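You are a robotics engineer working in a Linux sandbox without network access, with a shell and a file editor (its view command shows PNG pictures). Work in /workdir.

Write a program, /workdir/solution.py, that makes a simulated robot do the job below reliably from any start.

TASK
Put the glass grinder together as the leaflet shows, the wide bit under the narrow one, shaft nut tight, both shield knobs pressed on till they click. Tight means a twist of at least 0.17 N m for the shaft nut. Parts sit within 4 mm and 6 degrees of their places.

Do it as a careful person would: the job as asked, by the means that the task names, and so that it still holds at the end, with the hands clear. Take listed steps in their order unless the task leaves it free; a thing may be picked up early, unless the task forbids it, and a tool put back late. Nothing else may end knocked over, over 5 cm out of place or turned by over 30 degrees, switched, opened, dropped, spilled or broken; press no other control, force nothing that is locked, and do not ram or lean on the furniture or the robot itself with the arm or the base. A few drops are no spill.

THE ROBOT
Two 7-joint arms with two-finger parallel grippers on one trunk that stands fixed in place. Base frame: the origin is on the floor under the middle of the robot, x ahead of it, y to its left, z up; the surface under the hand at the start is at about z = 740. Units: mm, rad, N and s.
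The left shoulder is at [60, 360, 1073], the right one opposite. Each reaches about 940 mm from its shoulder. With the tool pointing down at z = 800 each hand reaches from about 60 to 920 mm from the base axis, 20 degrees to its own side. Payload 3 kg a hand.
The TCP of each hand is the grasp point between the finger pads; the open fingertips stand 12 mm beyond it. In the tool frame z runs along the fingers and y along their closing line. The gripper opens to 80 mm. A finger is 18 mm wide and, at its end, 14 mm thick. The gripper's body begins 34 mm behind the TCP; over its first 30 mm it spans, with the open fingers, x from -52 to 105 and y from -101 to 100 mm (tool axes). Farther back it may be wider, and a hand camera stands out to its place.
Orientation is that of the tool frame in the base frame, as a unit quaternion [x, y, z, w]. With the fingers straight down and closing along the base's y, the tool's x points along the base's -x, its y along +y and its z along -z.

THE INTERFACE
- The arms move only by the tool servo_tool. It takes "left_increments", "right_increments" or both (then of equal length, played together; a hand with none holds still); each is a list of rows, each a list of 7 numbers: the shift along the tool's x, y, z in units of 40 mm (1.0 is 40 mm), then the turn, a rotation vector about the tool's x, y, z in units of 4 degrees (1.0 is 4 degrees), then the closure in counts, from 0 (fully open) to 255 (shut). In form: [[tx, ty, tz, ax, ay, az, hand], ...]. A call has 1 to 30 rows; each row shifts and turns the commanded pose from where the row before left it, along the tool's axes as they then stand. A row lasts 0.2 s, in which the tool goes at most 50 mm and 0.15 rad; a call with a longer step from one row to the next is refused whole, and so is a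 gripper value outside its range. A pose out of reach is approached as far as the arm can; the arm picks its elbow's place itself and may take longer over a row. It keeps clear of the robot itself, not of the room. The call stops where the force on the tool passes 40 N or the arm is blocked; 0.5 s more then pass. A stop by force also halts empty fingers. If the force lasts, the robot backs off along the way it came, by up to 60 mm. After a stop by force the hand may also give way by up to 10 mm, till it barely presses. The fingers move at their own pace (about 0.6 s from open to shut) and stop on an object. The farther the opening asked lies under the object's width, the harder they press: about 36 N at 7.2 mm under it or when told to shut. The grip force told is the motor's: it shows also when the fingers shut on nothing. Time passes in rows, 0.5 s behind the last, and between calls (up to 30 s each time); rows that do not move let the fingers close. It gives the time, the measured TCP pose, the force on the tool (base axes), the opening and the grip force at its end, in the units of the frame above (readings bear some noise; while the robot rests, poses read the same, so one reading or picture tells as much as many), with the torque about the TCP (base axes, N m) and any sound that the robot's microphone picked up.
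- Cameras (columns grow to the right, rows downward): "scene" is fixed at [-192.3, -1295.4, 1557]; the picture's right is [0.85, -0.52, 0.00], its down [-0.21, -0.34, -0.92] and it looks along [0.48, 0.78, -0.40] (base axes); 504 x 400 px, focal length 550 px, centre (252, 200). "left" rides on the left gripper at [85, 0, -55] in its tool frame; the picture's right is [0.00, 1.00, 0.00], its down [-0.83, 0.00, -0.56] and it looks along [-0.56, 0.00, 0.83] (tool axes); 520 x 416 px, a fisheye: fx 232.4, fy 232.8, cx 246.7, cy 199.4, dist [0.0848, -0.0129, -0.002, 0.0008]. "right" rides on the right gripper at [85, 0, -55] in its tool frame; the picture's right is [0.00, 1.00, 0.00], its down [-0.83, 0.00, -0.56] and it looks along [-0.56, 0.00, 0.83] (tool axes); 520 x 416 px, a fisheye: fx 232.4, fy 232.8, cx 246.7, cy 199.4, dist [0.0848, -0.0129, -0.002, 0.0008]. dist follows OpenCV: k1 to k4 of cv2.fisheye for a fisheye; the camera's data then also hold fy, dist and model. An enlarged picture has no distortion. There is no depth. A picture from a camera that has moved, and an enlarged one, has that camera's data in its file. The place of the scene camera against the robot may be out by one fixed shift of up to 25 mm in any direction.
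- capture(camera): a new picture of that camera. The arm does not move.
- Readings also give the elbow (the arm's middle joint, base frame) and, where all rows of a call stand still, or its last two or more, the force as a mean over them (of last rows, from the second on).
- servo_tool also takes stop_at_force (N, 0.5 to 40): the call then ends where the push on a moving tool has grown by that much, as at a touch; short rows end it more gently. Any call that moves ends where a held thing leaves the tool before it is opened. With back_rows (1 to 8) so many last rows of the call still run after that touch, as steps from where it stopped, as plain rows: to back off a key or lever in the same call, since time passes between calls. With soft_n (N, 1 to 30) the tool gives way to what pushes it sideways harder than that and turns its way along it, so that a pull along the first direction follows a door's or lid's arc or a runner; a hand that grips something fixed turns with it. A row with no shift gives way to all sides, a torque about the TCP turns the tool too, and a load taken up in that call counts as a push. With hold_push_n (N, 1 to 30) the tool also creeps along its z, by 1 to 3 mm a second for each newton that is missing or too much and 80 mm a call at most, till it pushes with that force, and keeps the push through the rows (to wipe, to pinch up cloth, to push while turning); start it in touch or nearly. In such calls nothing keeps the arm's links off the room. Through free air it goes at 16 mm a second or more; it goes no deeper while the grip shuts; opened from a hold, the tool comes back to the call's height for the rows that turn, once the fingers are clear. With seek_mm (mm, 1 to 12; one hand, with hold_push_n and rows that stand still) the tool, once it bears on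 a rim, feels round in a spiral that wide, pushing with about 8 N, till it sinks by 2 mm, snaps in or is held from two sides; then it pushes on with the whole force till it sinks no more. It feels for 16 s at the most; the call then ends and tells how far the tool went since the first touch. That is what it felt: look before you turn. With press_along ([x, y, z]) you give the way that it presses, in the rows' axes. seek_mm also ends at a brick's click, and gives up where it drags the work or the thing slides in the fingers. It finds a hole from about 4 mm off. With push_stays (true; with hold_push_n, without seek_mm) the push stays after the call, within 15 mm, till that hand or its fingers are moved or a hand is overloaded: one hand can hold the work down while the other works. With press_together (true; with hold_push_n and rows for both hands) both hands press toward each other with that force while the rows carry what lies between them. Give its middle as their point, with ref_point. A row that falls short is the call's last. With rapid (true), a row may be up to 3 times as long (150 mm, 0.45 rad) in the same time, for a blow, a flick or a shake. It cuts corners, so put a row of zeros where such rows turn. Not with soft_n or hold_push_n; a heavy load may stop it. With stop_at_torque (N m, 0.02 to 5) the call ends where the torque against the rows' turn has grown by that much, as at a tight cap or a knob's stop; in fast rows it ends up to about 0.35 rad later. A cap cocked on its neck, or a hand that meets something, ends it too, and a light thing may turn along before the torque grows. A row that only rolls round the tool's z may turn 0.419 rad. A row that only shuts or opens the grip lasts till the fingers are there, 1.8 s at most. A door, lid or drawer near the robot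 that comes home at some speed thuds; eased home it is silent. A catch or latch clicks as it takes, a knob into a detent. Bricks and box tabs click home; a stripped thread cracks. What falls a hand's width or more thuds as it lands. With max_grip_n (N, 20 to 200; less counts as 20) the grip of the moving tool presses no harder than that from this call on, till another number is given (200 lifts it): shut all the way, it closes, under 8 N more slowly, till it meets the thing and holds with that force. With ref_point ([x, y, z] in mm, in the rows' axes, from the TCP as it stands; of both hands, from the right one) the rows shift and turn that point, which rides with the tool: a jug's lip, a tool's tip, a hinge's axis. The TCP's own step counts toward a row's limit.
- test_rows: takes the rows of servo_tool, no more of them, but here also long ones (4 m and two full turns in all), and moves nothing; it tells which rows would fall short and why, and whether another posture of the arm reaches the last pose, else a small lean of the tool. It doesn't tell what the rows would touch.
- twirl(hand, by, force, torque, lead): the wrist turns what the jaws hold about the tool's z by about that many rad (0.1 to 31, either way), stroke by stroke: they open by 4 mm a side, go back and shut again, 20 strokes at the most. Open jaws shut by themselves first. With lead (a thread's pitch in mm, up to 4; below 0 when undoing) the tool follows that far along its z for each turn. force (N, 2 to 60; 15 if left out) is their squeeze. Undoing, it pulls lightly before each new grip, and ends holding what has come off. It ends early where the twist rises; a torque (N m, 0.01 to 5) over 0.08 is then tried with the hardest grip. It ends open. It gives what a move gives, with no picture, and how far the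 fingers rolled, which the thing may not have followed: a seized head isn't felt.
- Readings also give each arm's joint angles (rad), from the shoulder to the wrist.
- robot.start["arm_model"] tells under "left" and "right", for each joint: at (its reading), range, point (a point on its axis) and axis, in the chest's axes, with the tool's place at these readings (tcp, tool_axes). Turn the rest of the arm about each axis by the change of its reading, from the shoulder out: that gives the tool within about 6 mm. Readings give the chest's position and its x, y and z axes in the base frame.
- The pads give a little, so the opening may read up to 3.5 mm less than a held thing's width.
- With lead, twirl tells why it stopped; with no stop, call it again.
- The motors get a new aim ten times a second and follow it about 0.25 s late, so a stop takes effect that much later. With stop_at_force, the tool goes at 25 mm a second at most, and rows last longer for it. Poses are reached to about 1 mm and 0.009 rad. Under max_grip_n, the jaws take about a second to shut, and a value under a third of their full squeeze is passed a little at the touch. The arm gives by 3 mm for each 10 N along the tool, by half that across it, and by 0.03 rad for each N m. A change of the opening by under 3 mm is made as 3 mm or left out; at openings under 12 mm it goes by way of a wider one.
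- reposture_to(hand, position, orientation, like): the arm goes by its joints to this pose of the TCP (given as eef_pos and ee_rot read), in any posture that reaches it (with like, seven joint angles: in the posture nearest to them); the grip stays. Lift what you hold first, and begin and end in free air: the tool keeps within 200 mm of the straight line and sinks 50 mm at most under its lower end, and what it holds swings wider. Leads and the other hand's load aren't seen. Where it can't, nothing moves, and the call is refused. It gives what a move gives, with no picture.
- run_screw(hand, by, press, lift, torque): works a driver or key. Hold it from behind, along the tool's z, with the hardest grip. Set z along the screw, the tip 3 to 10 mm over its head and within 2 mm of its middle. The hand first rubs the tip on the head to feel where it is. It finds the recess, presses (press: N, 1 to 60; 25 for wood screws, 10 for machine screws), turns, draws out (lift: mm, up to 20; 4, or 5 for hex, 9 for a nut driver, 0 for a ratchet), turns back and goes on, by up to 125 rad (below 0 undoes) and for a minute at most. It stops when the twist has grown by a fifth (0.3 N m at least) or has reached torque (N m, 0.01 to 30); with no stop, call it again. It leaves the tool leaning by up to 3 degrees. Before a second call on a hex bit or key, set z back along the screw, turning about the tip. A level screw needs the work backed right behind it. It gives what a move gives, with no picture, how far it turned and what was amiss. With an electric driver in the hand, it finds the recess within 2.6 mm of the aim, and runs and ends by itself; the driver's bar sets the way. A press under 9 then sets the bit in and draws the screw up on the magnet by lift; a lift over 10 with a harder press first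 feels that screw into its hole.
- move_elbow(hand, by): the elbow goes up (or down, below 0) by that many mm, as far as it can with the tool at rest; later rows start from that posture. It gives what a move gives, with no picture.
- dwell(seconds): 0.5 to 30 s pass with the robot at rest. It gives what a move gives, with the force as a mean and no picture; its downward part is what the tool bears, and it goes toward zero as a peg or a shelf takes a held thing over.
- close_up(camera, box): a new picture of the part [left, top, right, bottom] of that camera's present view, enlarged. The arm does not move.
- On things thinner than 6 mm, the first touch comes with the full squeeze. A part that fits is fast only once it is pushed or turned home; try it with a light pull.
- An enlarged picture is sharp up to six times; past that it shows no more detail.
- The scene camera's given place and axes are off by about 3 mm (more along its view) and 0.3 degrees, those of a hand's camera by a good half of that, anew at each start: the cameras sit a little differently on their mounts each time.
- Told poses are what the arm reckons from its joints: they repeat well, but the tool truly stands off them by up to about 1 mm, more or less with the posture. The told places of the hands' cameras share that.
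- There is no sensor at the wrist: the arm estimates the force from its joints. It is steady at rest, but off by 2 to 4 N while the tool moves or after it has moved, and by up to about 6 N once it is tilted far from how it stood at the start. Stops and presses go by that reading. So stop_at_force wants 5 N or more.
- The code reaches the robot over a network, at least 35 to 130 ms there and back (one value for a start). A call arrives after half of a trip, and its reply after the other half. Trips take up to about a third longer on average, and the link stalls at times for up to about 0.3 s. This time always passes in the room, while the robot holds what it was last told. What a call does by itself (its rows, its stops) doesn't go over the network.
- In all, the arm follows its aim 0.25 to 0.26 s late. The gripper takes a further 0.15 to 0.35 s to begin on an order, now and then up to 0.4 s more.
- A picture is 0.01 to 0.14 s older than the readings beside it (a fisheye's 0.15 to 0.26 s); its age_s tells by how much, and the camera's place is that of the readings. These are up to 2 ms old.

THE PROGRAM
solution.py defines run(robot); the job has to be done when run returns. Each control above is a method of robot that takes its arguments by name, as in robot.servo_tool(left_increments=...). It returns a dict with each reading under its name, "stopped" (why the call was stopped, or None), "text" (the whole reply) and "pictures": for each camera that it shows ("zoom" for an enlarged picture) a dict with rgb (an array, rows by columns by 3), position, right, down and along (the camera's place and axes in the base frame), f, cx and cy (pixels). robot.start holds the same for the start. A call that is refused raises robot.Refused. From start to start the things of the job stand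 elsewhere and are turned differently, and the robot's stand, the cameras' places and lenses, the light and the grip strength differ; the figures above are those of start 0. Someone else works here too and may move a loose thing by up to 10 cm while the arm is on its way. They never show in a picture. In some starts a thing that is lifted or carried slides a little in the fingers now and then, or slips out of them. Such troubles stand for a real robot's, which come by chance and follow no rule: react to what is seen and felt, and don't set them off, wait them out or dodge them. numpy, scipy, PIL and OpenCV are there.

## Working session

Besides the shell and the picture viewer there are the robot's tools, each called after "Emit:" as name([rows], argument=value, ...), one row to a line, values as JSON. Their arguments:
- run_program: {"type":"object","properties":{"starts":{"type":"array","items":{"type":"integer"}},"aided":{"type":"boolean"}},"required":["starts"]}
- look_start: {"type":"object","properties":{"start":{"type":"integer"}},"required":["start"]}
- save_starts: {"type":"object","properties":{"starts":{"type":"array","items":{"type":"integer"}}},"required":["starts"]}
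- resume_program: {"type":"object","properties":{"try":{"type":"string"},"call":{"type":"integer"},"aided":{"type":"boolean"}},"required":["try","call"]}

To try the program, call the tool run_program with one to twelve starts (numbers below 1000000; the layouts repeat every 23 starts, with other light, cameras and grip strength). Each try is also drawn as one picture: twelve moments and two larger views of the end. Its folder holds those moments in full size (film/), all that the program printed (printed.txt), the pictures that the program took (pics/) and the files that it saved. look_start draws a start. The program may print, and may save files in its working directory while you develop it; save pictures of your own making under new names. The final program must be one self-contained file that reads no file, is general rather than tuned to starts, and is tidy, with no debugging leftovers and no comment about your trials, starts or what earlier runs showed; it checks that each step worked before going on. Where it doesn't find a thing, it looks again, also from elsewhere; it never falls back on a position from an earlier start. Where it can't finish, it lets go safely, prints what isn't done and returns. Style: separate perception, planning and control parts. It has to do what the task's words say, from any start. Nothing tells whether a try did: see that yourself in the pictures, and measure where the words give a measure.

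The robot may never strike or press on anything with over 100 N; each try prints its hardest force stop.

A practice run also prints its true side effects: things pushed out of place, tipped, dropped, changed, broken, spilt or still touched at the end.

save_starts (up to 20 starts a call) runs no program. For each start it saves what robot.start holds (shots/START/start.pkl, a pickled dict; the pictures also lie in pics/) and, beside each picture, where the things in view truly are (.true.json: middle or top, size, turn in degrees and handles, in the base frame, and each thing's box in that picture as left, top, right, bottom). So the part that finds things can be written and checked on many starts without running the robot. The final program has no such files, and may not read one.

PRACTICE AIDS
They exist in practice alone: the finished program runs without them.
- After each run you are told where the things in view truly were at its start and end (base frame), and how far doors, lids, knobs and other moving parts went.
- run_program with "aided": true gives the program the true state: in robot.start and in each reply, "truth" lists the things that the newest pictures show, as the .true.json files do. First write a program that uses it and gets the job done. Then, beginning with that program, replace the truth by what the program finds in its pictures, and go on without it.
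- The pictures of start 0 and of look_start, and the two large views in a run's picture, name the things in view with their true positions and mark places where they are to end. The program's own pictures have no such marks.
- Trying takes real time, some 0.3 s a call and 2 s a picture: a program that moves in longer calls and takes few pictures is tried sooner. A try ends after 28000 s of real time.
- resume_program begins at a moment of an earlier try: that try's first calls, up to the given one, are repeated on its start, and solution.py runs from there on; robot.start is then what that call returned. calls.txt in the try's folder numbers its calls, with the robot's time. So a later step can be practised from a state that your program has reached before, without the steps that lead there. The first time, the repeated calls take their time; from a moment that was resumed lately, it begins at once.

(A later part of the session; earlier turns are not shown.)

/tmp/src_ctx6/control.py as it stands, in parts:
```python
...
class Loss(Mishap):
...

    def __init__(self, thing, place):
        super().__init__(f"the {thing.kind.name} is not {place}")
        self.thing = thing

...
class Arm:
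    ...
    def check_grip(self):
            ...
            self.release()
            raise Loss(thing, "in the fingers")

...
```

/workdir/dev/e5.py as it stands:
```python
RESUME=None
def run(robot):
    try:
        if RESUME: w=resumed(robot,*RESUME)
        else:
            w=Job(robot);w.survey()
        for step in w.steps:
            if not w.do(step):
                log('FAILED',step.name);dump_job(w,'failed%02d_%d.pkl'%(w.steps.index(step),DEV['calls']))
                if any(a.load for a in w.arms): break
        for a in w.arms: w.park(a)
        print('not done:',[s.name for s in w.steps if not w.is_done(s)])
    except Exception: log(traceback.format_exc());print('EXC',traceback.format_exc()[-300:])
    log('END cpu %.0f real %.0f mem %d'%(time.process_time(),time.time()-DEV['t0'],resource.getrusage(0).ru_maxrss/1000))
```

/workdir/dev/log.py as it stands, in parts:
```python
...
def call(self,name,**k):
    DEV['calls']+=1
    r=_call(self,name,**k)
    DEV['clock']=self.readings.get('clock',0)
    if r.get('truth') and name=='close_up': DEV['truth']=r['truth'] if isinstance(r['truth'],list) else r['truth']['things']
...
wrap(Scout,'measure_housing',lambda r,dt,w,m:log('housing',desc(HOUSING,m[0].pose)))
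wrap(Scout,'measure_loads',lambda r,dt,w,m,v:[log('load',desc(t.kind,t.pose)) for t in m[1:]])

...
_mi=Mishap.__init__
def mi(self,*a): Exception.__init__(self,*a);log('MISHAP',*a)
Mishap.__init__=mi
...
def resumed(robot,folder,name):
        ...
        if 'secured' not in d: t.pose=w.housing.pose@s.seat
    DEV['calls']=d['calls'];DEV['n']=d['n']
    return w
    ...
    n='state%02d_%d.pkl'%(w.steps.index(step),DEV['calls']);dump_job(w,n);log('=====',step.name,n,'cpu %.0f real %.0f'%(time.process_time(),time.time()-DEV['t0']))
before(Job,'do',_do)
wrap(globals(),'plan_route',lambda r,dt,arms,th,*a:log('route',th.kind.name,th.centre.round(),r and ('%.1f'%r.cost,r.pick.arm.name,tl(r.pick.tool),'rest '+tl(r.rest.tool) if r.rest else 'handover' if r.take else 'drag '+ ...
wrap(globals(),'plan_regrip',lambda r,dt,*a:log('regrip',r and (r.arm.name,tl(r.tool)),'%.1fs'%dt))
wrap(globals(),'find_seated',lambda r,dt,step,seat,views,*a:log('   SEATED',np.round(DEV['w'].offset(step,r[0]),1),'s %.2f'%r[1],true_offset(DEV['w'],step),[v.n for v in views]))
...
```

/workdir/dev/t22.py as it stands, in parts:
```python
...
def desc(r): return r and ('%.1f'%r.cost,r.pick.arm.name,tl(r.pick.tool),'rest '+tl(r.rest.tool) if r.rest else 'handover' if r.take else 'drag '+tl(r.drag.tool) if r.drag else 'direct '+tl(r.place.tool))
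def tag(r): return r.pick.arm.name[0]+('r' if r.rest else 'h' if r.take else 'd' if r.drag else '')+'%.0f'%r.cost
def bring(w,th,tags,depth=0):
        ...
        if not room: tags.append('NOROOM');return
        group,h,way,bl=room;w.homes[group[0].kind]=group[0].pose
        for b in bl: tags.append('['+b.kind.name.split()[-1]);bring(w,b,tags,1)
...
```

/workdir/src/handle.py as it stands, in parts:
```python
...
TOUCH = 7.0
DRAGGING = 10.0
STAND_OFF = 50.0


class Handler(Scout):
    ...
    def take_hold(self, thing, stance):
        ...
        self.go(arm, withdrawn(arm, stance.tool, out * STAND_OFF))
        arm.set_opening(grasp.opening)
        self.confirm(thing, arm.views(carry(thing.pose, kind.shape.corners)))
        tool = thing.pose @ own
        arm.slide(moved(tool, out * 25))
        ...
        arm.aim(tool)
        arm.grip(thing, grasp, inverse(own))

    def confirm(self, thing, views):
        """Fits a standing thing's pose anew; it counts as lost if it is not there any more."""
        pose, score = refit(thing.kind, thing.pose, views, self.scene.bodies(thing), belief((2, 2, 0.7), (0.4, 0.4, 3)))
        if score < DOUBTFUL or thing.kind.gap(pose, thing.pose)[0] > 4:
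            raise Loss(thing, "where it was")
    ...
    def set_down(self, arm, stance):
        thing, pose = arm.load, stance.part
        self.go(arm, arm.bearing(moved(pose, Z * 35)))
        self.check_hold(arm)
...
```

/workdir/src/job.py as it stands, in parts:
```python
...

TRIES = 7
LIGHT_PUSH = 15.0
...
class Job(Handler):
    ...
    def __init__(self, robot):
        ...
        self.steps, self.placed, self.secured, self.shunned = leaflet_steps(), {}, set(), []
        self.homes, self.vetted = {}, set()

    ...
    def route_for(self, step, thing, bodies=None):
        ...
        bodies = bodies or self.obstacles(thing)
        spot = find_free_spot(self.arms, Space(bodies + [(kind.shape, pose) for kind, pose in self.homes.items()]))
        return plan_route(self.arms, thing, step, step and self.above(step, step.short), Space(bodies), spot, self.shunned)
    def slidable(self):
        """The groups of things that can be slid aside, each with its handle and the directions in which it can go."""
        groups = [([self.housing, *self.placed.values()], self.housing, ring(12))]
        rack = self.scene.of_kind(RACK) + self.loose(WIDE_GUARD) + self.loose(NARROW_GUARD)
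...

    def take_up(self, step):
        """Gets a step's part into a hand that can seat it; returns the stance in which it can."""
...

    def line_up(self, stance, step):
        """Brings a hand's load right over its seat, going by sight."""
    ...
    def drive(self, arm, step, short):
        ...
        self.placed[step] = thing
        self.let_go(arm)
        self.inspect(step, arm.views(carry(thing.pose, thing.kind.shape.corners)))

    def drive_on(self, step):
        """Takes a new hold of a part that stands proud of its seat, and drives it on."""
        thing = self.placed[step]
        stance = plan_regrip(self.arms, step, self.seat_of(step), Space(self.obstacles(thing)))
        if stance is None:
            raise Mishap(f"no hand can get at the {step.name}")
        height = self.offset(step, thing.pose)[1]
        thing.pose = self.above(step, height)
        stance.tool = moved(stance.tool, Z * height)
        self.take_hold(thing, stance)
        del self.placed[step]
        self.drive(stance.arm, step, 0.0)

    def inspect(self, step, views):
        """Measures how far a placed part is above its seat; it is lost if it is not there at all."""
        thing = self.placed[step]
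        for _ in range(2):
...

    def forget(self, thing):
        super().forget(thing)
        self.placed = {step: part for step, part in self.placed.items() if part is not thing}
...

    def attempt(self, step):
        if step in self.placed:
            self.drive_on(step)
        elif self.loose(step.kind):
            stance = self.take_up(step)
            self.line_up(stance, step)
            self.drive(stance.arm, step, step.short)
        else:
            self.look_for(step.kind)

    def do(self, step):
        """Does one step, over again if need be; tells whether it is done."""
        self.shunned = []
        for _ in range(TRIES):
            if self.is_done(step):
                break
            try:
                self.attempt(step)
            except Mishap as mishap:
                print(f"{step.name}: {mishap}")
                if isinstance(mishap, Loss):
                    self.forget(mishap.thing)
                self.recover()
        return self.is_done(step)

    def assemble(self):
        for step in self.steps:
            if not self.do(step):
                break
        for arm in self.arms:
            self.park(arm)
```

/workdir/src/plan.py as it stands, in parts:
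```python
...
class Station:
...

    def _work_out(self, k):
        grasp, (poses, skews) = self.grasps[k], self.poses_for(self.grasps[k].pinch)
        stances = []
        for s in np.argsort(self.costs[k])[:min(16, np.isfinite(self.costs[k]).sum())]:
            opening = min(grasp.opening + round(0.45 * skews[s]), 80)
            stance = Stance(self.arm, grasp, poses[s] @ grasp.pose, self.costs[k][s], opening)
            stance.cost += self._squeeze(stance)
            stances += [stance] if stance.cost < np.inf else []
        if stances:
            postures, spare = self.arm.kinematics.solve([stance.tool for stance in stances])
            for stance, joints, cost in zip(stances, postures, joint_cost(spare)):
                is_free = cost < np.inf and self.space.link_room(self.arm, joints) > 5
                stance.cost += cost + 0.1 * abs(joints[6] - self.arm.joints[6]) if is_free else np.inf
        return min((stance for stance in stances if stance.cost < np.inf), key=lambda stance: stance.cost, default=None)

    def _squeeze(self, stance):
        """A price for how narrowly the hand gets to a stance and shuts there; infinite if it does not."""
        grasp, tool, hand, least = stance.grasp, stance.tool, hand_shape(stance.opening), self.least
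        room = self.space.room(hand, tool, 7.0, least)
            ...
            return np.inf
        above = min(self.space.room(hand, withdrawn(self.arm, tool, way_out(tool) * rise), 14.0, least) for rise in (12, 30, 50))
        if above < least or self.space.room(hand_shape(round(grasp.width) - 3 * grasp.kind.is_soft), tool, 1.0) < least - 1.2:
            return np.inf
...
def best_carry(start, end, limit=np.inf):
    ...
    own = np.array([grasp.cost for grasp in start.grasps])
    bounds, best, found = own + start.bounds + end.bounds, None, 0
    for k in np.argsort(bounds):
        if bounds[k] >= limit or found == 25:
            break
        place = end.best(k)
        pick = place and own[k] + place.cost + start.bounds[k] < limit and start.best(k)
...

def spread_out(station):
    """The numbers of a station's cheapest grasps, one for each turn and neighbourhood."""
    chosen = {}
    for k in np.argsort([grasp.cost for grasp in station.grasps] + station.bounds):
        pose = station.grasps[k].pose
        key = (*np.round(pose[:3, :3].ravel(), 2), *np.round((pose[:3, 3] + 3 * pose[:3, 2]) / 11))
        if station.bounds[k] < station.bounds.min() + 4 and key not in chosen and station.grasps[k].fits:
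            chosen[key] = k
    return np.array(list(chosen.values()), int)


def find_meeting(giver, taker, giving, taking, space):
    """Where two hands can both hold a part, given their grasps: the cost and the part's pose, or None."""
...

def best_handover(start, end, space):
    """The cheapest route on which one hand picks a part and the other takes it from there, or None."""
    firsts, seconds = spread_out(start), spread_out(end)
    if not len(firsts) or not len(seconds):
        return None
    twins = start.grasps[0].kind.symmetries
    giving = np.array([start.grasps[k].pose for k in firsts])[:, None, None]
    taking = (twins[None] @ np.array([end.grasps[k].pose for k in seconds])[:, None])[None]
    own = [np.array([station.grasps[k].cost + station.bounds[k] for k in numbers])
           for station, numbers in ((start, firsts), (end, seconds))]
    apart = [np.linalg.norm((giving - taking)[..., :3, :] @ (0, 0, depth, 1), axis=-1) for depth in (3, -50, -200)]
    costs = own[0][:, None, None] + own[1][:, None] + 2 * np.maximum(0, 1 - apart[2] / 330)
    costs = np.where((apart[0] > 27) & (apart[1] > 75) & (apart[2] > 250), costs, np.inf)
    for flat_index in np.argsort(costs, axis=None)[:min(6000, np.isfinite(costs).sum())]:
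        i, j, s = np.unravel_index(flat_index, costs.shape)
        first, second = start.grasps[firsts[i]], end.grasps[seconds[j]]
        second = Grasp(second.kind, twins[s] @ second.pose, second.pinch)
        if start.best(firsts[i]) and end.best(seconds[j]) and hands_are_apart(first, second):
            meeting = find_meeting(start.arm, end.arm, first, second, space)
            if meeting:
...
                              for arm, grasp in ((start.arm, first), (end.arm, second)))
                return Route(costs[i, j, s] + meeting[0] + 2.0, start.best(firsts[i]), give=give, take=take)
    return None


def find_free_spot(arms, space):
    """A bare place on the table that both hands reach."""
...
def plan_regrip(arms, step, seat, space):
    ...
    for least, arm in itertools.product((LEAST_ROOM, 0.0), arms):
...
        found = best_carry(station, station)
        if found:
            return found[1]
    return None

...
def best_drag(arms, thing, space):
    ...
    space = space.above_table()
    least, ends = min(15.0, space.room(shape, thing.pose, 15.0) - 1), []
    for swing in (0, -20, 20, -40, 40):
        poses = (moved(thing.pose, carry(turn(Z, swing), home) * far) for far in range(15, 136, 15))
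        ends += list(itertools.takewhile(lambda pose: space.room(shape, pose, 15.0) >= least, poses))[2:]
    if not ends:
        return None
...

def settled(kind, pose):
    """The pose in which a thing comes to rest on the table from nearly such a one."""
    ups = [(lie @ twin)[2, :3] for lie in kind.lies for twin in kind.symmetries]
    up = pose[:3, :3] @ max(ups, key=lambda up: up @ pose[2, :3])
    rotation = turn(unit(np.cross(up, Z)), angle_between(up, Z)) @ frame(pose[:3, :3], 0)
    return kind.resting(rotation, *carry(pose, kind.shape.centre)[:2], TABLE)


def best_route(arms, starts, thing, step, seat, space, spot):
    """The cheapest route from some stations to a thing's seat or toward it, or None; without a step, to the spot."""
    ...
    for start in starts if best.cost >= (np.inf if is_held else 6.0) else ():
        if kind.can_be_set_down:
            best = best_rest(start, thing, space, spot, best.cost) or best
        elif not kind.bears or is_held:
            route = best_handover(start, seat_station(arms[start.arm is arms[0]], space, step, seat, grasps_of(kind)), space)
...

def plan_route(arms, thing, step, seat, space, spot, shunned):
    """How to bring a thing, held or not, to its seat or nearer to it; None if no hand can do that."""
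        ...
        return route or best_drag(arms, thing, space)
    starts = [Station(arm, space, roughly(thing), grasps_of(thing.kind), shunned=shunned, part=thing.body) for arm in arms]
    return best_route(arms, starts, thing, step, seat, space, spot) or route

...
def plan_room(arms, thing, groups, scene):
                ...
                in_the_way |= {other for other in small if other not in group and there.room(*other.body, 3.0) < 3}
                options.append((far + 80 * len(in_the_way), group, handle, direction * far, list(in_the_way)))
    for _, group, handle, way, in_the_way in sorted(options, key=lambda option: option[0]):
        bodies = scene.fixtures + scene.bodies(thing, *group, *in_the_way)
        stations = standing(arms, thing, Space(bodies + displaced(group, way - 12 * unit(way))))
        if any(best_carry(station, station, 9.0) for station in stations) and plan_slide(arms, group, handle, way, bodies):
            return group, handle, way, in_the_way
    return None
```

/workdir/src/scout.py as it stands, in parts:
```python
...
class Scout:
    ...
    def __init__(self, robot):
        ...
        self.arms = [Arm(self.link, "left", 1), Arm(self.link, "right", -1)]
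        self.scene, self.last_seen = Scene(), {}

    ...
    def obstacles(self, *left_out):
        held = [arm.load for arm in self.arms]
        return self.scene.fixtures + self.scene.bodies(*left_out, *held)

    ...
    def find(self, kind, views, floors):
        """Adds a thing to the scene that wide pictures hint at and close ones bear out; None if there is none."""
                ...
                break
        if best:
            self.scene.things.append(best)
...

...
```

```bash
cd /workdir/dev; cat > /tmp/ed.py <<'E'
from sub import *
sub('src/plan.py','''        stations = standing(arms, thing, Space(bodies + displaced(group, way - 12 * unit(way))))
        if any(best_carry(station, station, 9.0) for station in stations) and plan_slide(arms, group, handle, way, bodies):
            return group, handle, way, in_the_way
''','''        stations = askew(arms, thing, Space(bodies + displaced(group, way - 12 * unit(way))))
        if any(best_pick(station, 6.5) for station in stations) and plan_slide(arms, group, handle, way, bodies):
            return group, handle, way, in_the_way
''')
sub('src/plan.py','''    starts = [Station(arm, space, roughly(thing), grasps_of(thing.kind), shunned=shunned, part=thing.body) for arm in arms]
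    return best_route(arms, starts, thing, step, seat, space, spot) or route''','''    return best_route(arms, askew(arms, thing, space, shunned), thing, step, seat, space, spot) or route''')
sub('src/plan.py','''def plan_route(''','''def askew(arms, thing, space, shunned=()):
    """Each arm's station for a thing that the fingers may swing or tip a little as they shut."""
    return [Station(arm, space, roughly(thing), grasps_of(thing.kind), shunned=shunned, part=thing.body) for arm in arms]


def plan_route(''')
sub('src/plan.py','''def spread_out(''','''def best_pick(station, limit=np.inf):
    """The cheapest stance at a station, or None."""
    found = best_carry(station, station, 2 * limit)
    return found and found[1]


def spread_out(''')
sub('src/plan.py','''        station = seat_station(arm, space, step, seat, grasps_of(step.kind), least=least)
        found = best_carry(station, station)
        if found:
            return found[1]
''','''        stance = best_pick(seat_station(arm, space, step, seat, grasps_of(step.kind), least=least))
        if stance:
            return stance
''')
E
python3 /tmp/ed.py; cat > /tmp/t.py <<'E'
import sys;sys.path.insert(0,'/workdir/dev')
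from t23 import *
import plan
w,d=world('s1','scene.pkl',Job);th=w.loose(WIDE_BIT)[0]
group,h,dirs=w.slidable()[0];b=w.scene.fixtures+w.scene.bodies(th,*group)
firm=Space(w.scene.fixtures+[t.body for t in w.scene.things if not t.kind.can_be_set_down and t not in group]).above_table()
for dr in dirs: print(dr.round(2),[round(firm.room(*displaced(group,dr*f)[0],6.)) for f in range(0,200,15)])
w,step,th,sp=setup('s22',8);print(th.centre,heading(th.pose[:3,0]))
r=w.route_for(step,th);print(desc(r))
w,step,th,sp=setup('s22',7,1);print(th.centre,heading(th.pose[:3,0]))
w,step,th,sp=setup('s18',9)
st=askew(w.arms,th,sp)[0];print(len(spread_out(st)),st.bounds.min(),[k for k in spread_out(st) if st.best(k)],best_pick(st).grasp.pose)
E
python3 /tmp/t.py;  timeout 400 ./pa.sh 5 16
```

```text
[0.97 0.26 0.  ] [6, 6, 6, 6, -2, -2, -2, -13, -25, -25, -27, -41, -50, -50]
[0.71 0.71 0.  ] [6, 6, 0, -2, -8, -13, -13, -13, -13, -14, -19, -30, -30, -30]
[0.26 0.97 0.  ] [6, 4, -1, -9, -13, -13, -13, -13, -13, -14, -14, -14, -14, -14]
[-0.26  0.97  0.  ] [6, 4, -1, -9, -13, -13, -16, -20, -20, -20, -23, -25, -25, -25]
[-0.71  0.71  0.  ] [6, 6, 0, -2, -8, -2, -2, -4, -14, -20, -20, -24, -25, -25]
[-0.97  0.26  0.  ] [6, 6, 6, 6, 3, 0, -1, -1, -2, 0, 6, 6, 6, 6]
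[-0.97 -0.26  0.  ] [6, 6, 6, 6, 5, 1, -3, -6, -10, -14, -12, -3, -7, -9]
[-0.71 -0.71  0.  ] [6, 6, -1, -11, -22, -31, -31, -31, -31, -31, -31, -31, -31, -21]
[-0.26 -0.97  0.  ] [6, 6, -8, -23, -31, -31, -31, -31, -31, -32, -32, -32, -32, -31]
[ 0.26 -0.97  0.  ] [6, 6, -8, -23, -30, -31, -31, -30, -30, -32, -32, -32, -32, -32]
[ 0.71 -0.71  0.  ] [6, 6, -1, -9, -9, -9, -9, -9, -11, -12, -20, -23, -25, -25]
[ 0.97 -0.26  0.  ] [6, 6, 6, 6, -2, -2, -2, -16, -25, -25, -31, -36, -48, -50]
[734.25 395.42 750.68] -15.49793582338373
('1.4', 'left', '[783. 413. 763.] yaw 74 lean 15', 'direct [474.  87. 855.] yaw -91 lean 15')
[734.25 395.42 750.68] -15.49793582338373
13 0.9681997981604941 [] [[ -0.97  -0.     0.26 -25.78]
 [ -0.26  -0.    -0.97  11.9 ]
 [  0.    -1.     0.    15.5 ]
 [  0.     0.     0.     1.  ]]
s5 OUT-block:[knob>rr4>rack[2,-120]>rr7(31s) nut:rr5>l1
s16 OUT-block:[seal>rr4>rack[0,-180]>rr8(29s) sponge:lr8>l0 grid:ld22>l2
```

```bash
cd /workdir/dev; cat > /tmp/ed.py <<'E'
from sub import *
cut('src/plan.py','def spread_out','def find_meeting','''def spread_out(station):
    """A station's cheapest stances, one for each turn and neighbourhood of the grasp."""
    chosen, costs = {}, [grasp.cost for grasp in station.grasps] + station.bounds
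    for k in np.argsort(costs)[:np.isfinite(costs).sum()]:
        pose = station.grasps[k].pose
        key = (*np.round(pose[:3, :3].ravel(), 2), *np.round((pose[:3, 3] + 3 * pose[:3, 2]) / 11))
        if len(chosen) < 250 and key not in chosen and station.best(k):
            chosen[key] = station.best(k)
    return list(chosen.values())


''')
cut('src/plan.py','def best_handover','def find_free_spot','''def best_handover(start, end, space):
    """The cheapest route on which one hand picks a part and the other takes it from there, or None."""
    picks = spread_out(start)
    places = picks and spread_out(end)
    if not places:
        return None
    twins = start.grasps[0].kind.symmetries
    giving = np.array([stance.grasp.pose for stance in picks])[:, None, None]
    taking = (twins[None] @ np.array([stance.grasp.pose for stance in places])[:, None])[None]
    own = [np.array([stance.grasp.cost + stance.cost for stance in stances]) for stances in (picks, places)]
    apart = [np.linalg.norm((giving @ (0, 0, depth, 1) - taking @ (0, 0, depth, 1)), axis=-1) for depth in (3, -50, -200)]
    costs = own[0][:, None, None] + own[1][:, None] + 2 * np.maximum(0, 1 - apart[2] / 330)
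    costs = np.where((apart[0] > 27) & (apart[1] > 75) & (apart[2] > 250), costs, np.inf)
    for flat_index in np.argsort(costs, axis=None)[:min(6000, np.isfinite(costs).sum())]:
        i, j, s = np.unravel_index(flat_index, costs.shape)
        first, second = picks[i].grasp, replace(places[j].grasp, pose=taking[0, j, s])
        meeting = hands_are_apart(first, second) and find_meeting(start.arm, end.arm, first, second, space)
        if meeting:
            give, take = (Stance(arm, grasp, meeting[1] @ grasp.pose, 0.0, grasp.opening)
                          for arm, grasp in ((start.arm, first), (end.arm, second)))
            return Route(costs[i, j, s] + meeting[0] + 2.0, picks[i], give=give, take=take)
    return None


''')
sub('src/job.py','self.housing, ring(12))]','self.housing, ring(20) @ self.housing.pose[:3, :3].T)]')
sub('src/job.py','ring(20) @ self.housing.pose[:3, :3].T','[(self.housing.pose @ turn(Z, yaw))[:3, 0] for yaw in range(0, 360, 18)]')
sub('src/job.py','''        groups = [([self.housing, *self.placed.values()], self.housing, [(self.housing.pose @ turn(Z, yaw))[:3, 0] for yaw in range(0, 360, 18)])]
''','''        all_round = [(levelled(self.housing.pose, 0) @ turn(Z, yaw))[:3, 0] for yaw in range(0, 360, 18)]
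        groups = [([self.housing, *self.placed.values()], self.housing, all_round)]
''')
E
python3 /tmp/ed.py; cat > /tmp/t.py <<'E'
import sys;sys.path.insert(0,'/workdir/dev')
from t23 import *
w,step,th,sp=setup('s22',7)
g=sorted(w.loose(GRID),key=lambda t:t.centre[0]);g[0].pose=w.seat_of(step);w.placed[step]=g[0];th=g[1];step=w.steps[8]
r=w.route_for(step,th);print(th.centre,heading(th.pose[:3,0]),desc(r));th.pose=r.drag.part;print(th.centre)
sp=Space(w.obstacles(th));st=standing(w.arms,th,sp)[0];print(np.isfinite(st.bounds).sum(),best_pick(st) and tl(best_pick(st).tool),best_drag(w.arms,th,sp))
print([(t.kind.name,round(clearance(*th.body,*t.body,60.))) for t in w.scene.things if t is not th and clearance(*th.body,*t.body,60.)<60])
E
python3 /tmp/t.py;  timeout 400 ./pa.sh 1 18
```

```text
[905.92 565.82 750.04] 16.938884210412027 ('22.5', 'left', '[891. 561. 765.] yaw -148 lean 35', 'drag [828. 477. 765.] yaw -148 lean 35')
[843.72 481.23 750.04]
0 None None
[('leaflet', 18), ('eye shield', 38)]
s18 sponge:lr2>l0 fence:lh8
s1 OUT-bit:housing[-29,9]>rr5(142s) sponge:r6
```

```bash
cd /workdir/dev; cat > /tmp/ed.py <<'E'
from sub import *
sub('src/plan.py','''    least, ends = min(15.0, space.room(shape, thing.pose, 15.0) - 1), []
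    for swing in (0, -20, 20, -40, 40):
        poses = (moved(thing.pose, carry(turn(Z, swing), home) * far) for far in range(15, 136, 15))
        ends += list(itertools.takewhile(lambda pose: space.room(shape, pose, 15.0) >= least, poses))[2:]
''','''    least, ends = min(8.0, space.room(shape, thing.pose, 8.0) - 1), []
    for swing in range(-50, 51, 10):
        poses = (moved(thing.pose, carry(turn(Z, swing), home) * far) for far in range(10, 151, 10))
        ends += list(itertools.takewhile(lambda pose: space.room(shape, pose, 8.0) >= least, poses))[2:]
''')
sub('src/plan.py','''def askew(arms, thing, space, shunned=()):
    """Each arm's station for a thing that the fingers may swing or tip a little as they shut."""
    return [Station(arm, space, roughly(thing), grasps_of(thing.kind), shunned=shunned, part=thing.body) for arm in arms]
''','''def askew(arm, thing, space, among=True, shunned=()):
    """The station for a thing that the fingers may swing or tip a little as they shut."""
    return Station(arm, space, roughly(thing), grasps_of(thing.kind), among, shunned=shunned, part=thing.body)
''')
sub('src/plan.py','''    return best_route(arms, askew(arms, thing, space, shunned), thing, step, seat, space, spot) or route''','''    starts = [askew(arm, thing, space, shunned=shunned) for arm in arms]
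    return best_route(arms, starts, thing, step, seat, space, spot) or route''')
sub('src/plan.py','''    for _, group, handle, way, in_the_way in sorted(''','''    likely = [askew(arm, thing, Space(scene.fixtures)).bounds + [grasp.cost for grasp in grasps_of(thing.kind)] < 5 for arm in arms]
    for _, group, handle, way, in_the_way in sorted(''')
sub('src/plan.py','''        stations = askew(arms, thing, Space(bodies + displaced(group, way - 12 * unit(way))))
        if any(best_pick(station, 6.5) for station in stations) and plan_slide(arms, group, handle, way, bodies):
''','''        space = Space(bodies + displaced(group, way - 12 * unit(way)))
        can_pick = any(best_pick(askew(arm, thing, space, among), 6.5) for arm, among in zip(arms, likely))
        if can_pick and plan_slide(arms, group, handle, way, bodies):
''')
sub('src/plan.py',"options.append((far + 80 * len(in_the_way), group, handle, direction * far, list(in_the_way)))","options += [(far + 80 * len(in_the_way), group, handle, direction * far, list(in_the_way))] * (far >= 30)")
sub('src/plan.py','''        if bounds[k] >= limit or found == 25:
            break
''','''        if bounds[k] >= limit or found == 25 or len(start.known) + len(end.known) > 1200 + tried:
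            break
''')
sub('src/plan.py','''    bounds, best, found = own + start.bounds + end.bounds, None, 0
''','''    bounds, best, found, tried = own + start.bounds + end.bounds, None, 0, len(start.known)
''')
sub('src/plan.py','''        if bounds[k] >= limit or found == 25 or len(start.known) + len(end.known) > 1200 + tried:
            break
''','''        if bounds[k] >= limit or found == 25:
            break
''')
sub('src/plan.py',", None, 0, len(start.known)",", None, 0")
sub('src/plan.py',"bounds, best, found, tried =","bounds, best, found =")
E
python3 /tmp/ed.py; cat > /tmp/t.py <<'E'
import sys;sys.path.insert(0,'/workdir/dev')
from t23 import *
import cProfile,pstats
w,d=world('s20','scene.pkl',Job)
cProfile.run("plan_all('s20','scene.pkl')",'/tmp/prof');pstats.Stats('/tmp/prof').sort_stats('cumtime').print_stats(22)
E
(timeout 400 ./pa.sh 1 22 &) ; python3 /tmp/t.py | cut -c1-130 | grep -v '^$'
```

```text
s22 bit:l4(20s) grid:ld23>l2 knob:r1(18s)
s1 OUT-bit:housing[-29,9]>rr5(81s) sponge:r6
s20 OUT-knob:lr4(90s) tray:l1 seal:r1>regrip block:r1 sponge:l2 bit:r2 bit:r5 nut:r1 grid:l2 grid:l3 fence:l1 guard:r0 guard:r0 gu
Fri Jan  1 03:06:45 2027    /tmp/prof
         63570224 function calls (63253997 primitive calls) in 192.305 seconds
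   Ordered by: cumulative time
   List reduced from 372 to 22 due to restriction <22>
   ncalls  tottime  percall  cumtime  percall filename:lineno(function)
        1    0.000    0.000  192.355  192.355 {built-in method builtins.exec}
        1    0.000    0.000  192.355  192.355 <string>:1(<module>)
        1    0.001    0.001  192.355  192.355 /workdir/dev/t22.py:22(plan_all)
       31    0.003    0.000  185.281    5.977 /workdir/src/job.py:58(route_for)
       31    0.014    0.000  184.883    5.964 /workdir/src/plan.py:404(plan_route)
       78    0.104    0.001  163.147    2.092 /workdir/src/plan.py:209(best_carry)
     6325    0.061    0.000  163.009    0.026 /workdir/src/plan.py:133(best)
     5038    0.869    0.000  161.874    0.032 /workdir/src/plan.py:139(_work_out)
       35    0.009    0.000  158.608    4.532 /workdir/src/plan.py:376(best_route)
    41705    0.412    0.000  105.200    0.003 /workdir/src/plan.py:154(_squeeze)
   147454    1.111    0.000   97.447    0.001 /workdir/src/space.py:48(room)
   599549    4.432    0.000   92.315    0.000 /workdir/src/geom.py:309(clearance)
490076/321795    0.241    0.000   55.894    0.000 {built-in method builtins.min}
   105960    0.352    0.000   55.700    0.001 /workdir/src/plan.py:160(<genexpr>)
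       12    0.000    0.000   48.906    4.076 /workdir/src/plan.py:351(best_rest)
     3071    0.305    0.000   38.283    0.012 /workdir/src/kin.py:92(solve)
     6142    4.180    0.001   34.836    0.006 /workdir/src/kin.py:57(_converge)
  1199098   32.350    0.000   34.482    0.000 /workdir/src/geom.py:242(near)
   528030   18.456    0.000   33.738    0.000 /workdir/src/geom.py:225(distance)
  1501608   20.779    0.000   21.191    0.000 /workdir/src/geom.py:48(carry)
  3822051   21.158    0.000   21.158    0.000 {method 'reduce' of 'numpy.ufunc' objects}
      148    2.138    0.014   20.615    0.139 /workdir/src/plan.py:109(__init__)
```

```bash
cd /workdir/dev; cat > /tmp/ed.py <<'E'
from sub import *
cut('src/plan.py','    def _work_out','    def _squeeze','''    def _work_out(self, k):
        grasp, (poses, skews), best = self.grasps[k], self.poses_for(self.grasps[k].pinch), None
        near = np.argsort(self.costs[k])[:min(16, np.isfinite(self.costs[k]).sum())]
        openings = np.minimum(grasp.opening + np.round(0.45 * skews).astype(int), 80)
        stances = [Stance(self.arm, grasp, poses[s] @ grasp.pose, self.costs[k][s], openings[s]) for s in near]
        if len(stances) < 5:
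            stances = [each for each in stances if self.space.room(hand_shape(each.opening), each.tool, 2.0) >= self.least]
        if not stances:
            return None
        postures, spare = self.arm.kinematics.solve([stance.tool for stance in stances])
        costs = [stance.cost for stance in stances] + joint_cost(spare) + 0.1 * abs(postures[:, 6] - self.arm.joints[6])
        for s in np.argsort(costs):
            if costs[s] < (best.cost - 0.1 if best else np.inf) and self.space.link_room(self.arm, postures[s]) > 5:
                stances[s].cost = float(costs[s] + self._squeeze(stances[s]))
                best = stances[s] if stances[s].cost < (best.cost if best else np.inf) else best
        return best

''')
sub('src/plan.py','''        above = min(self.space.room(hand, withdrawn(self.arm, tool, way_out(tool) * rise), 14.0, least) for rise in (12, 30, 50))
        if above < least or''','''        above = 14.0
        for rise in (50, 30, 12):
            above = above if above < least else self.space.room(hand, withdrawn(self.arm, tool, way_out(tool) * rise), above, least)
        if above < least or''')
cut('src/plan.py','def settled','def best_route','')
sub('src/plan.py','''        if kind.can_be_set_down:
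            best = best_rest''','''        if kind.can_be_set_down:
            best = best_rest''')
sub('src/plan.py',"        elif not kind.bears or is_held:","        elif step and (is_held or not kind.bears):")
# scout
sub('src/scout.py',"self.scene, self.last_seen = Scene(), {}","self.scene, self.lost, self.ghosts = Scene(), {}, {}")
sub('src/scout.py',"return self.scene.fixtures + self.scene.bodies(*left_out, *held)","return self.scene.fixtures + self.scene.bodies(*left_out, *held) + list(self.ghosts.values())")
cut('src/scout.py','    def forget','    def survey','''    def forget(self, thing, may_stand):
        """Takes a thing off the scene; if it may yet stand where it was, the hands keep clear of that place."""
        self.scene.things.remove(thing)
        self.lost[thing.kind] = thing.centre
        if may_stand:
            self.ghosts[thing.kind] = thing.body

    def sightings(self, kind):
        """Looks for a missing thing where it was last, around there, all over the table, and then from other sides."""
        near = self.lost.get(kind)
        if near is not None:
            near[2] = min(near[2], self.scene.floors(near[None])[0] + kind.shape.radius)
            with contextlib.suppress(Mishap):
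                thing, score = self.examine(kind, near, 22)
                yield thing if score > SURE - 0.1 else None
        for within, swing in ((230, 0), (np.inf, 0), (np.inf, 70))[near is None:]:
            views = self.overview(near, within, swing)
            yield views and self.find(kind, views, [thing for thing in self.scene.things if thing.kind.bears])

    def look_for(self, kind):
        """Puts a missing thing back on the scene."""
        thing = next(filter(None, self.sightings(kind)), None)
        if thing is None:
            raise Mishap(f"the {kind.name} is nowhere to be seen")
        self.scene.things.append(thing)
        self.lost.pop(kind, None)
        self.ghosts.pop(kind, None)
        return thing

''')
sub('src/scout.py','''        """Adds a thing to the scene that wide pictures hint at and close ones bear out; None if there is none."""''','''        """A thing that wide pictures hint at and close ones bear out, or None."""''')
sub('src/scout.py','''        if best:
            self.scene.things.append(best)
''','')
sub('src/scout.py','''            self.find(kind, views, board[:1] if kind.shape.radius < 60 else ())''','''            scene.things += filter(None, [self.find(kind, views, board[:1] if kind.shape.radius < 60 else ())])''')
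sub('src/scout.py',"for yaw in (0, -1.5, 1.5, -3, 3)]","for yaw in sorted(np.arange(-9, 10, 1.5), key=abs)]")
sub('src/scout.py','''    def measure_loads(self, members, views):
        """Fits a holder to close pictures, and then each of the things that stand in it."""
        holder, *loads = members
''','''    def measure_loads(self, members):
        """Fits a holder to close pictures, and then each of the things that stand in it."""
        holder, *loads = members
        views = self.look_at(holder.centre + 30 * Z, 0.8 * holder.kind.shape.radius + 25, 3, *members)
''')
sub('src/scout.py','''        self.measure_loads(board, self.look_at(board[0].centre + 30 * Z, 135, 3, *board))
        self.measure_loads(rack, self.look_at(rack[0].centre + 30 * Z, 100, 3, *rack))
''','''        self.measure_loads(board)
        self.measure_loads(rack)
''')
# control
sub('src/control.py','''    def __init__(self, thing, place):
        super().__init__(f"the {thing.kind.name} is not {place}")
        self.thing = thing''','''    def __init__(self, thing, place, may_stand=True):
        super().__init__(f"the {thing.kind.name} is not {place}")
        self.thing, self.may_stand = thing, may_stand''')
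sub('src/control.py','raise Loss(thing, "in the fingers")','raise Loss(thing, "in the fingers", may_stand=False)')
# handle
sub('src/handle.py','''        arm.set_opening(grasp.opening)
        self.confirm(thing, arm.views(carry(thing.pose, kind.shape.corners)))
''','''        arm.set_opening(stance.opening)
        self.confirm(thing, arm.views(carry(thing.pose, kind.shape.corners)))
''')
sub('src/handle.py',"        arm.grip(thing, grasp, inverse(own))\n\n    def confirm","        arm.grip(thing, grasp, inverse(grasp.pose))\n\n    def confirm")
sub('src/handle.py','''        pose, score = refit(thing.kind, thing.pose, views, self.scene.bodies(thing), belief((2, 2, 0.7), (0.4, 0.4, 3)))
''','''        pose, score = find_near(thing.kind, thing.pose, views, self.scene.bodies(thing), patch(3, 1.2, X, Y))
''')
sub('src/handle.py','''        thing, pose = arm.load, stance.part
''','''        """Puts the load on the table, and looks how it has come to rest; returns it."""
        thing, pose = arm.load, stance.part
''')
sub('src/handle.py','''        self.let_go(arm)
        thing.pose = pose

''','''        self.let_go(arm)
        self.forget(thing, may_stand=True)
        return self.look_for(thing.kind)

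    def slide(self, group, handle, way):
        """Takes a group of things by one of them, slides it along the table, and measures it anew."""
        stance = plan_slide(self.arms, group, handle, way, self.obstacles(*group))
        if stance is None:
            raise Mishap(f"no hand can slide the {group[0].kind.name}")
        arm, poses = stance.arm, [thing.pose for thing in group]
        self.take_hold(handle, stance)
        arm.load, start = None, arm.pose
        arm.feel(moved(start, way), SLIDING, 5.0)
        for thing, pose in zip(group, poses):
            thing.pose = moved(pose, (arm.pose - start)[:3, 3] * (1, 1, 0))
        self.let_go(arm)
        (self.measure_loads if group[0].kind in LOADS else self.measure_housing)(group)

''')
sub('src/handle.py','DRAGGING = 10.0\n','DRAGGING = 10.0\nSLIDING = 28.0\n')
sub('src/survey.py',"kind, lean = step.kind, 2.0 if step.kind.shape.radius < 100 else 1.0","kind, lean = step.kind, max(step.kind.wobble, 2.0 if step.kind.shape.radius < 100 else 1.0)")
# job
sub('src/job.py',"self.homes, self.vetted = {}, set()","self.slid, self.reserved, self.vetted = [], [], set()")
sub('src/job.py',"Space(bodies + [(kind.shape, pose) for kind, pose in self.homes.items()])","Space(bodies + self.reserved)")
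cut('src/job.py','    def take_up','    def line_up','''    def held(self):
        return next((arm.load for arm in self.arms if arm.load), None)

    def advance(self, thing, route):
        """Does the next leg of a route."""
        if route.drag:
            self.drag(thing, route.pick, route.drag)
        elif route.pick.arm.load is None:
            self.shunned.append(route.pick.tool)
            self.fetch(thing, route.pick)
        elif route.rest:
            self.vetted.add(self.set_down(route.pick.arm, route.rest))
        else:
            self.hand_over(route.give, route.take)

    def set_aside(self, thing):
        """Moves a small thing, held or not, to a free place."""
        while thing in self.scene.things:
            route = self.route_for(None, thing)
            if route is None:
                raise Mishap(f"no hand can move the {thing.kind.name}")
            self.advance(thing, route)

    def make_room(self, thing):
        """Slides a large neighbour away from a thing that no hand can get at."""
        plan = plan_room(self.arms, thing, self.slidable(), self.scene)
        if plan is None:
            self.vetted.add(thing)
            raise Mishap(f"no hand can get at the {thing.kind.name}")
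        group, handle, way, in_the_way = plan
        self.reserved += displaced(group, 0) + displaced(group, way)
        for other in in_the_way:
            self.set_aside(other)
        self.slid.append((group[0].kind, group[0].centre))
        self.slide(group, handle, way)

    def bring_out(self, thing):
        """Gets a hemmed-in thing within the hands' reach."""
        if not self.held() and self.route_for(None, thing) is None:
            self.make_room(thing)
        if thing.kind.can_be_set_down:
            self.set_aside(thing)

    def slide_back(self):
        """Undoes the last slide that made room."""
        kind, home = self.slid[-1]
        for group, handle, _ in self.slidable():
            if group[0].kind is kind and length(home - group[0].centre) > 8:
                self.slide(group, handle, (home - group[0].centre) * (1, 1, 0))
        self.slid.pop()
        self.reserved = self.reserved if self.slid else []

    def first_stranded(self):
        """The first small part that no hand could bring to its seat when its turn comes, or None."""
        seats = {}
        for step in self.steps:
            for thing in [thing for thing in self.loose(step.kind) if thing not in seats and step not in self.placed][:1]:
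                if thing.kind.can_be_set_down and thing not in self.vetted:
                    bodies = [(other.kind.shape, seats.get(other, other.pose)) for other in self.scene.things if other is not thing]
                    if self.route_for(step, thing, self.scene.fixtures + bodies) is None:
                        return thing
                    self.vetted.add(thing)
                seats[thing] = self.seat_of(step)
        return None

    def clear_the_way(self):
        """Finds what is missing, and brings out what the growing assembly would shut in."""
        for kind in LOOSE_KINDS:
            if len(self.scene.of_kind(kind)) < LOOSE_KINDS.count(kind) and kind not in self.sought:
                self.sought.add(kind)
                self.look_for(kind)
                self.sought.remove(kind)
        while thing := self.held() or self.first_stranded():
            self.bring_out(thing)
        while self.slid:
            self.slide_back()
        return True

    def take_up(self, step):
        """Gets a step's part into a hand that can seat it; returns the stance in which it can."""
        for _ in range(12):
            things = [self.held()] if self.held() else self.loose(step.kind)
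            routes = [(route, thing) for thing in things if thing.kind is step.kind and (route := self.route_for(step, thing))]
            route, thing = min(routes, key=lambda pair: pair[0].cost, default=(None, things[0]))
            if route is None:
                self.bring_out(thing)
            elif route.place and route.pick.arm.load:
                return route.place
            else:
                self.advance(thing, route)
        raise Mishap(f"the {step.name} does not come to lie as needed")

''')
sub('src/job.py',"self.slid, self.reserved, self.vetted = [], [], set()","self.slid, self.reserved, self.vetted, self.sought = [], [], set(), set()")
sub('src/job.py','''    def forget(self, thing):
        super().forget(thing)''','''    def forget(self, thing, may_stand):
        super().forget(thing, may_stand)''')
cut('src/job.py','    def attempt',None,'''    def attempt(self, step):
        """Works on a step; tells whether it is done."""
        for kind in list(self.lost):
            self.look_for(kind)
        if self.is_done(step):
            while self.slid:
                self.slide_back()
            return True
        if step in self.placed:
            self.drive_on(step)
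        elif self.loose(step.kind):
            stance = self.take_up(step)
            self.line_up(stance, step)
            self.drive(stance.arm, step, step.short)
        else:
            self.look_for(step.kind)
        return False

    def persist(self, name, work):
        """Does some work till it tells that it is done, over again after mishaps; tells whether it got done."""
        self.shunned = []
        for _ in range(TRIES):
            try:
                if work():
                    return True
            except Mishap as mishap:
                print(f"{name}: {mishap}")
                if isinstance(mishap, Loss):
                    self.forget(mishap.thing, mishap.may_stand)
                self.recover()
        return False

    def do(self, step):
        return self.persist(step.name, lambda: self.attempt(step)) or self.is_done(step)

    def put_down(self, arm):
        """Leaves a hand's load on a free part of the table."""
        spot = find_free_spot(self.arms, Space(self.obstacles()))
        tool = moved(arm.pose, spot - arm.load.centre)
        corners = np.vstack([carry(tool @ arm.hold, arm.load.kind.shape.corners), carry(tool, hand_shape(80).corners)])
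        tool = moved(tool, Z * (TABLE - corners[:, 2].min()))
        self.go(arm, moved(tool, Z * 40))
        arm.feel(moved(tool, -Z * 3), TOUCH, 3.0)
        self.let_go(arm)

    def leave(self):
        """Empties the hands and draws them clear."""
        for arm in self.arms:
            if arm.load:
                self.put_down(arm)
        for arm in self.arms:
            self.park(arm)
        return True

    def assemble(self):
        """Does the steps in their order as far as it can; returns those that are not done."""
        if self.persist("survey", self.survey):
            self.persist("clearing the way", self.clear_the_way)
            for step in self.steps:
                if not self.do(step):
                    break
        self.persist("leaving", self.leave)
        return [step for step in self.steps if not self.is_done(step)]


def run(robot):
    undone = Job(robot).assemble()
    print("Not done: " + ", ".join(step.name for step in undone) if undone else "The grinder is put together.")
''')
sub('src/job.py',"TRIES = 7","TRIES = 9")
sub('src/scout.py','''        scene, views = self.scene, self.overview()
''','''        scene = self.scene = Scene()
        views = self.overview()
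''')
sub('src/scout.py','''else ())])''','''else ())])
        return True''')
sub('dev/log.py',"wrap(Scout,'measure_loads',lambda r,dt,w,m,v:","wrap(Scout,'measure_loads',lambda r,dt,w,m:")
sub('dev/log.py',"    DEV['calls']+=1\n","    DEV['calls']+=1\n    if time.time()-DEV['t0']>DEV.get('cap',5000) or DEV.get('mish',0)>DEV.get('most',12): raise RuntimeError('dev cap')\n")
sub('dev/log.py',"log('MISHAP',*a)","log('MISHAP',*a);DEV['mish']=DEV.get('mish',0)+1")
sub('dev/log.py',"before(Job,'do',_do)","""before(Job,'do',_do)
before(Job,'clear_the_way',lambda w:(dump_job(w,'stateCC_%d.pkl'%DEV['calls']),log('===== clear')))
wrap(globals(),'plan_room',lambda r,dt,arms,th,*a:log('room for',th.kind.name,r and (r[0][0].kind.name,r[2],[t.kind.name for t in r[3]]),'%.1fs'%dt))""")
sub('dev/log.py',"lambda r,dt,arms,th,*a:log('route'","lambda r,dt,arms,th,*a:(r is None or sys._getframe(3).f_code.co_name!='first_stranded') and log('route'")
sub('dev/log.py',"    DEV['calls']=d['calls'];DEV['n']=d['n']","    DEV['calls']=d['calls'];DEV['n']=d['n'];w.at=name[5:7]")
open('/workdir/dev/e5.py','w').write('''RESUME=None
def run(robot):
    try:
        w=resumed(robot,*RESUME) if RESUME else Job(robot)
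        if not RESUME: w.persist('survey',w.survey)
        if not RESUME or w.at=='CC': w.persist('clear',w.clear_the_way)
        for step in w.steps:
            if not w.do(step):
                log('FAILED',step.name);dump_job(w,'failed%02d_%d.pkl'%(w.steps.index(step),DEV['calls']));break
        w.persist('leave',w.leave)
        log('not done:',[s.name for s in w.steps if not w.is_done(s)]);dump_job(w,'end.pkl')
    except Exception: log(traceback.format_exc());print('EXC',traceback.format_exc()[-300:])
    log('END cpu %.0f real %.0f mem %d'%(time.process_time(),time.time()-DEV['t0'],resource.getrusage(0).ru_maxrss/1000))
''')
sub('dev/t22.py',"def tag(r)",'''def settled(kind, pose):
    ups = [(lie @ twin)[2, :3] for lie in kind.lies for twin in kind.symmetries]
    up = pose[:3, :3] @ max(ups, key=lambda up: up @ pose[2, :3])
    rotation = turn(unit(np.cross(up, Z)), angle_between(up, Z)) @ frame(pose[:3, :3], 0)
    return kind.resting(rotation, *carry(pose, kind.shape.centre)[:2], TABLE)
def tag(r)''')
sub('dev/t22.py',"w.homes[group[0].kind]=group[0].pose","w.reserved+=displaced(group,0)+displaced(group,way)")
E
python3 /tmp/ed.py; cat build.py; ./mk.sh log.py e5.py; python3 -m pyflakes ../solution.py 2>&1 | head; timeout 300 ./pa.sh 20 13
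```

```text
import sys,re
mods=sys.argv[1:]
out=[]
for m in mods:
    s=open(m).read()
    s=re.sub(r'^from (geom|kin|parts|vision|survey|plan|control|job|space|scout|handle) import \*\n','',s,flags=re.M)
    out.append(s.strip('\n'))
open('/workdir/solution.py','w').write('\n\n\n'.join(out)+'\n')
2964 /workdir/solution.py
python3.13: No module named pyflakes
s13 block:rr7>r1 sponge:l6 nut:lr4>l1 grid:ld22>l2 fence:MISSING
s20 OUT-knob:lr4(25s)
```

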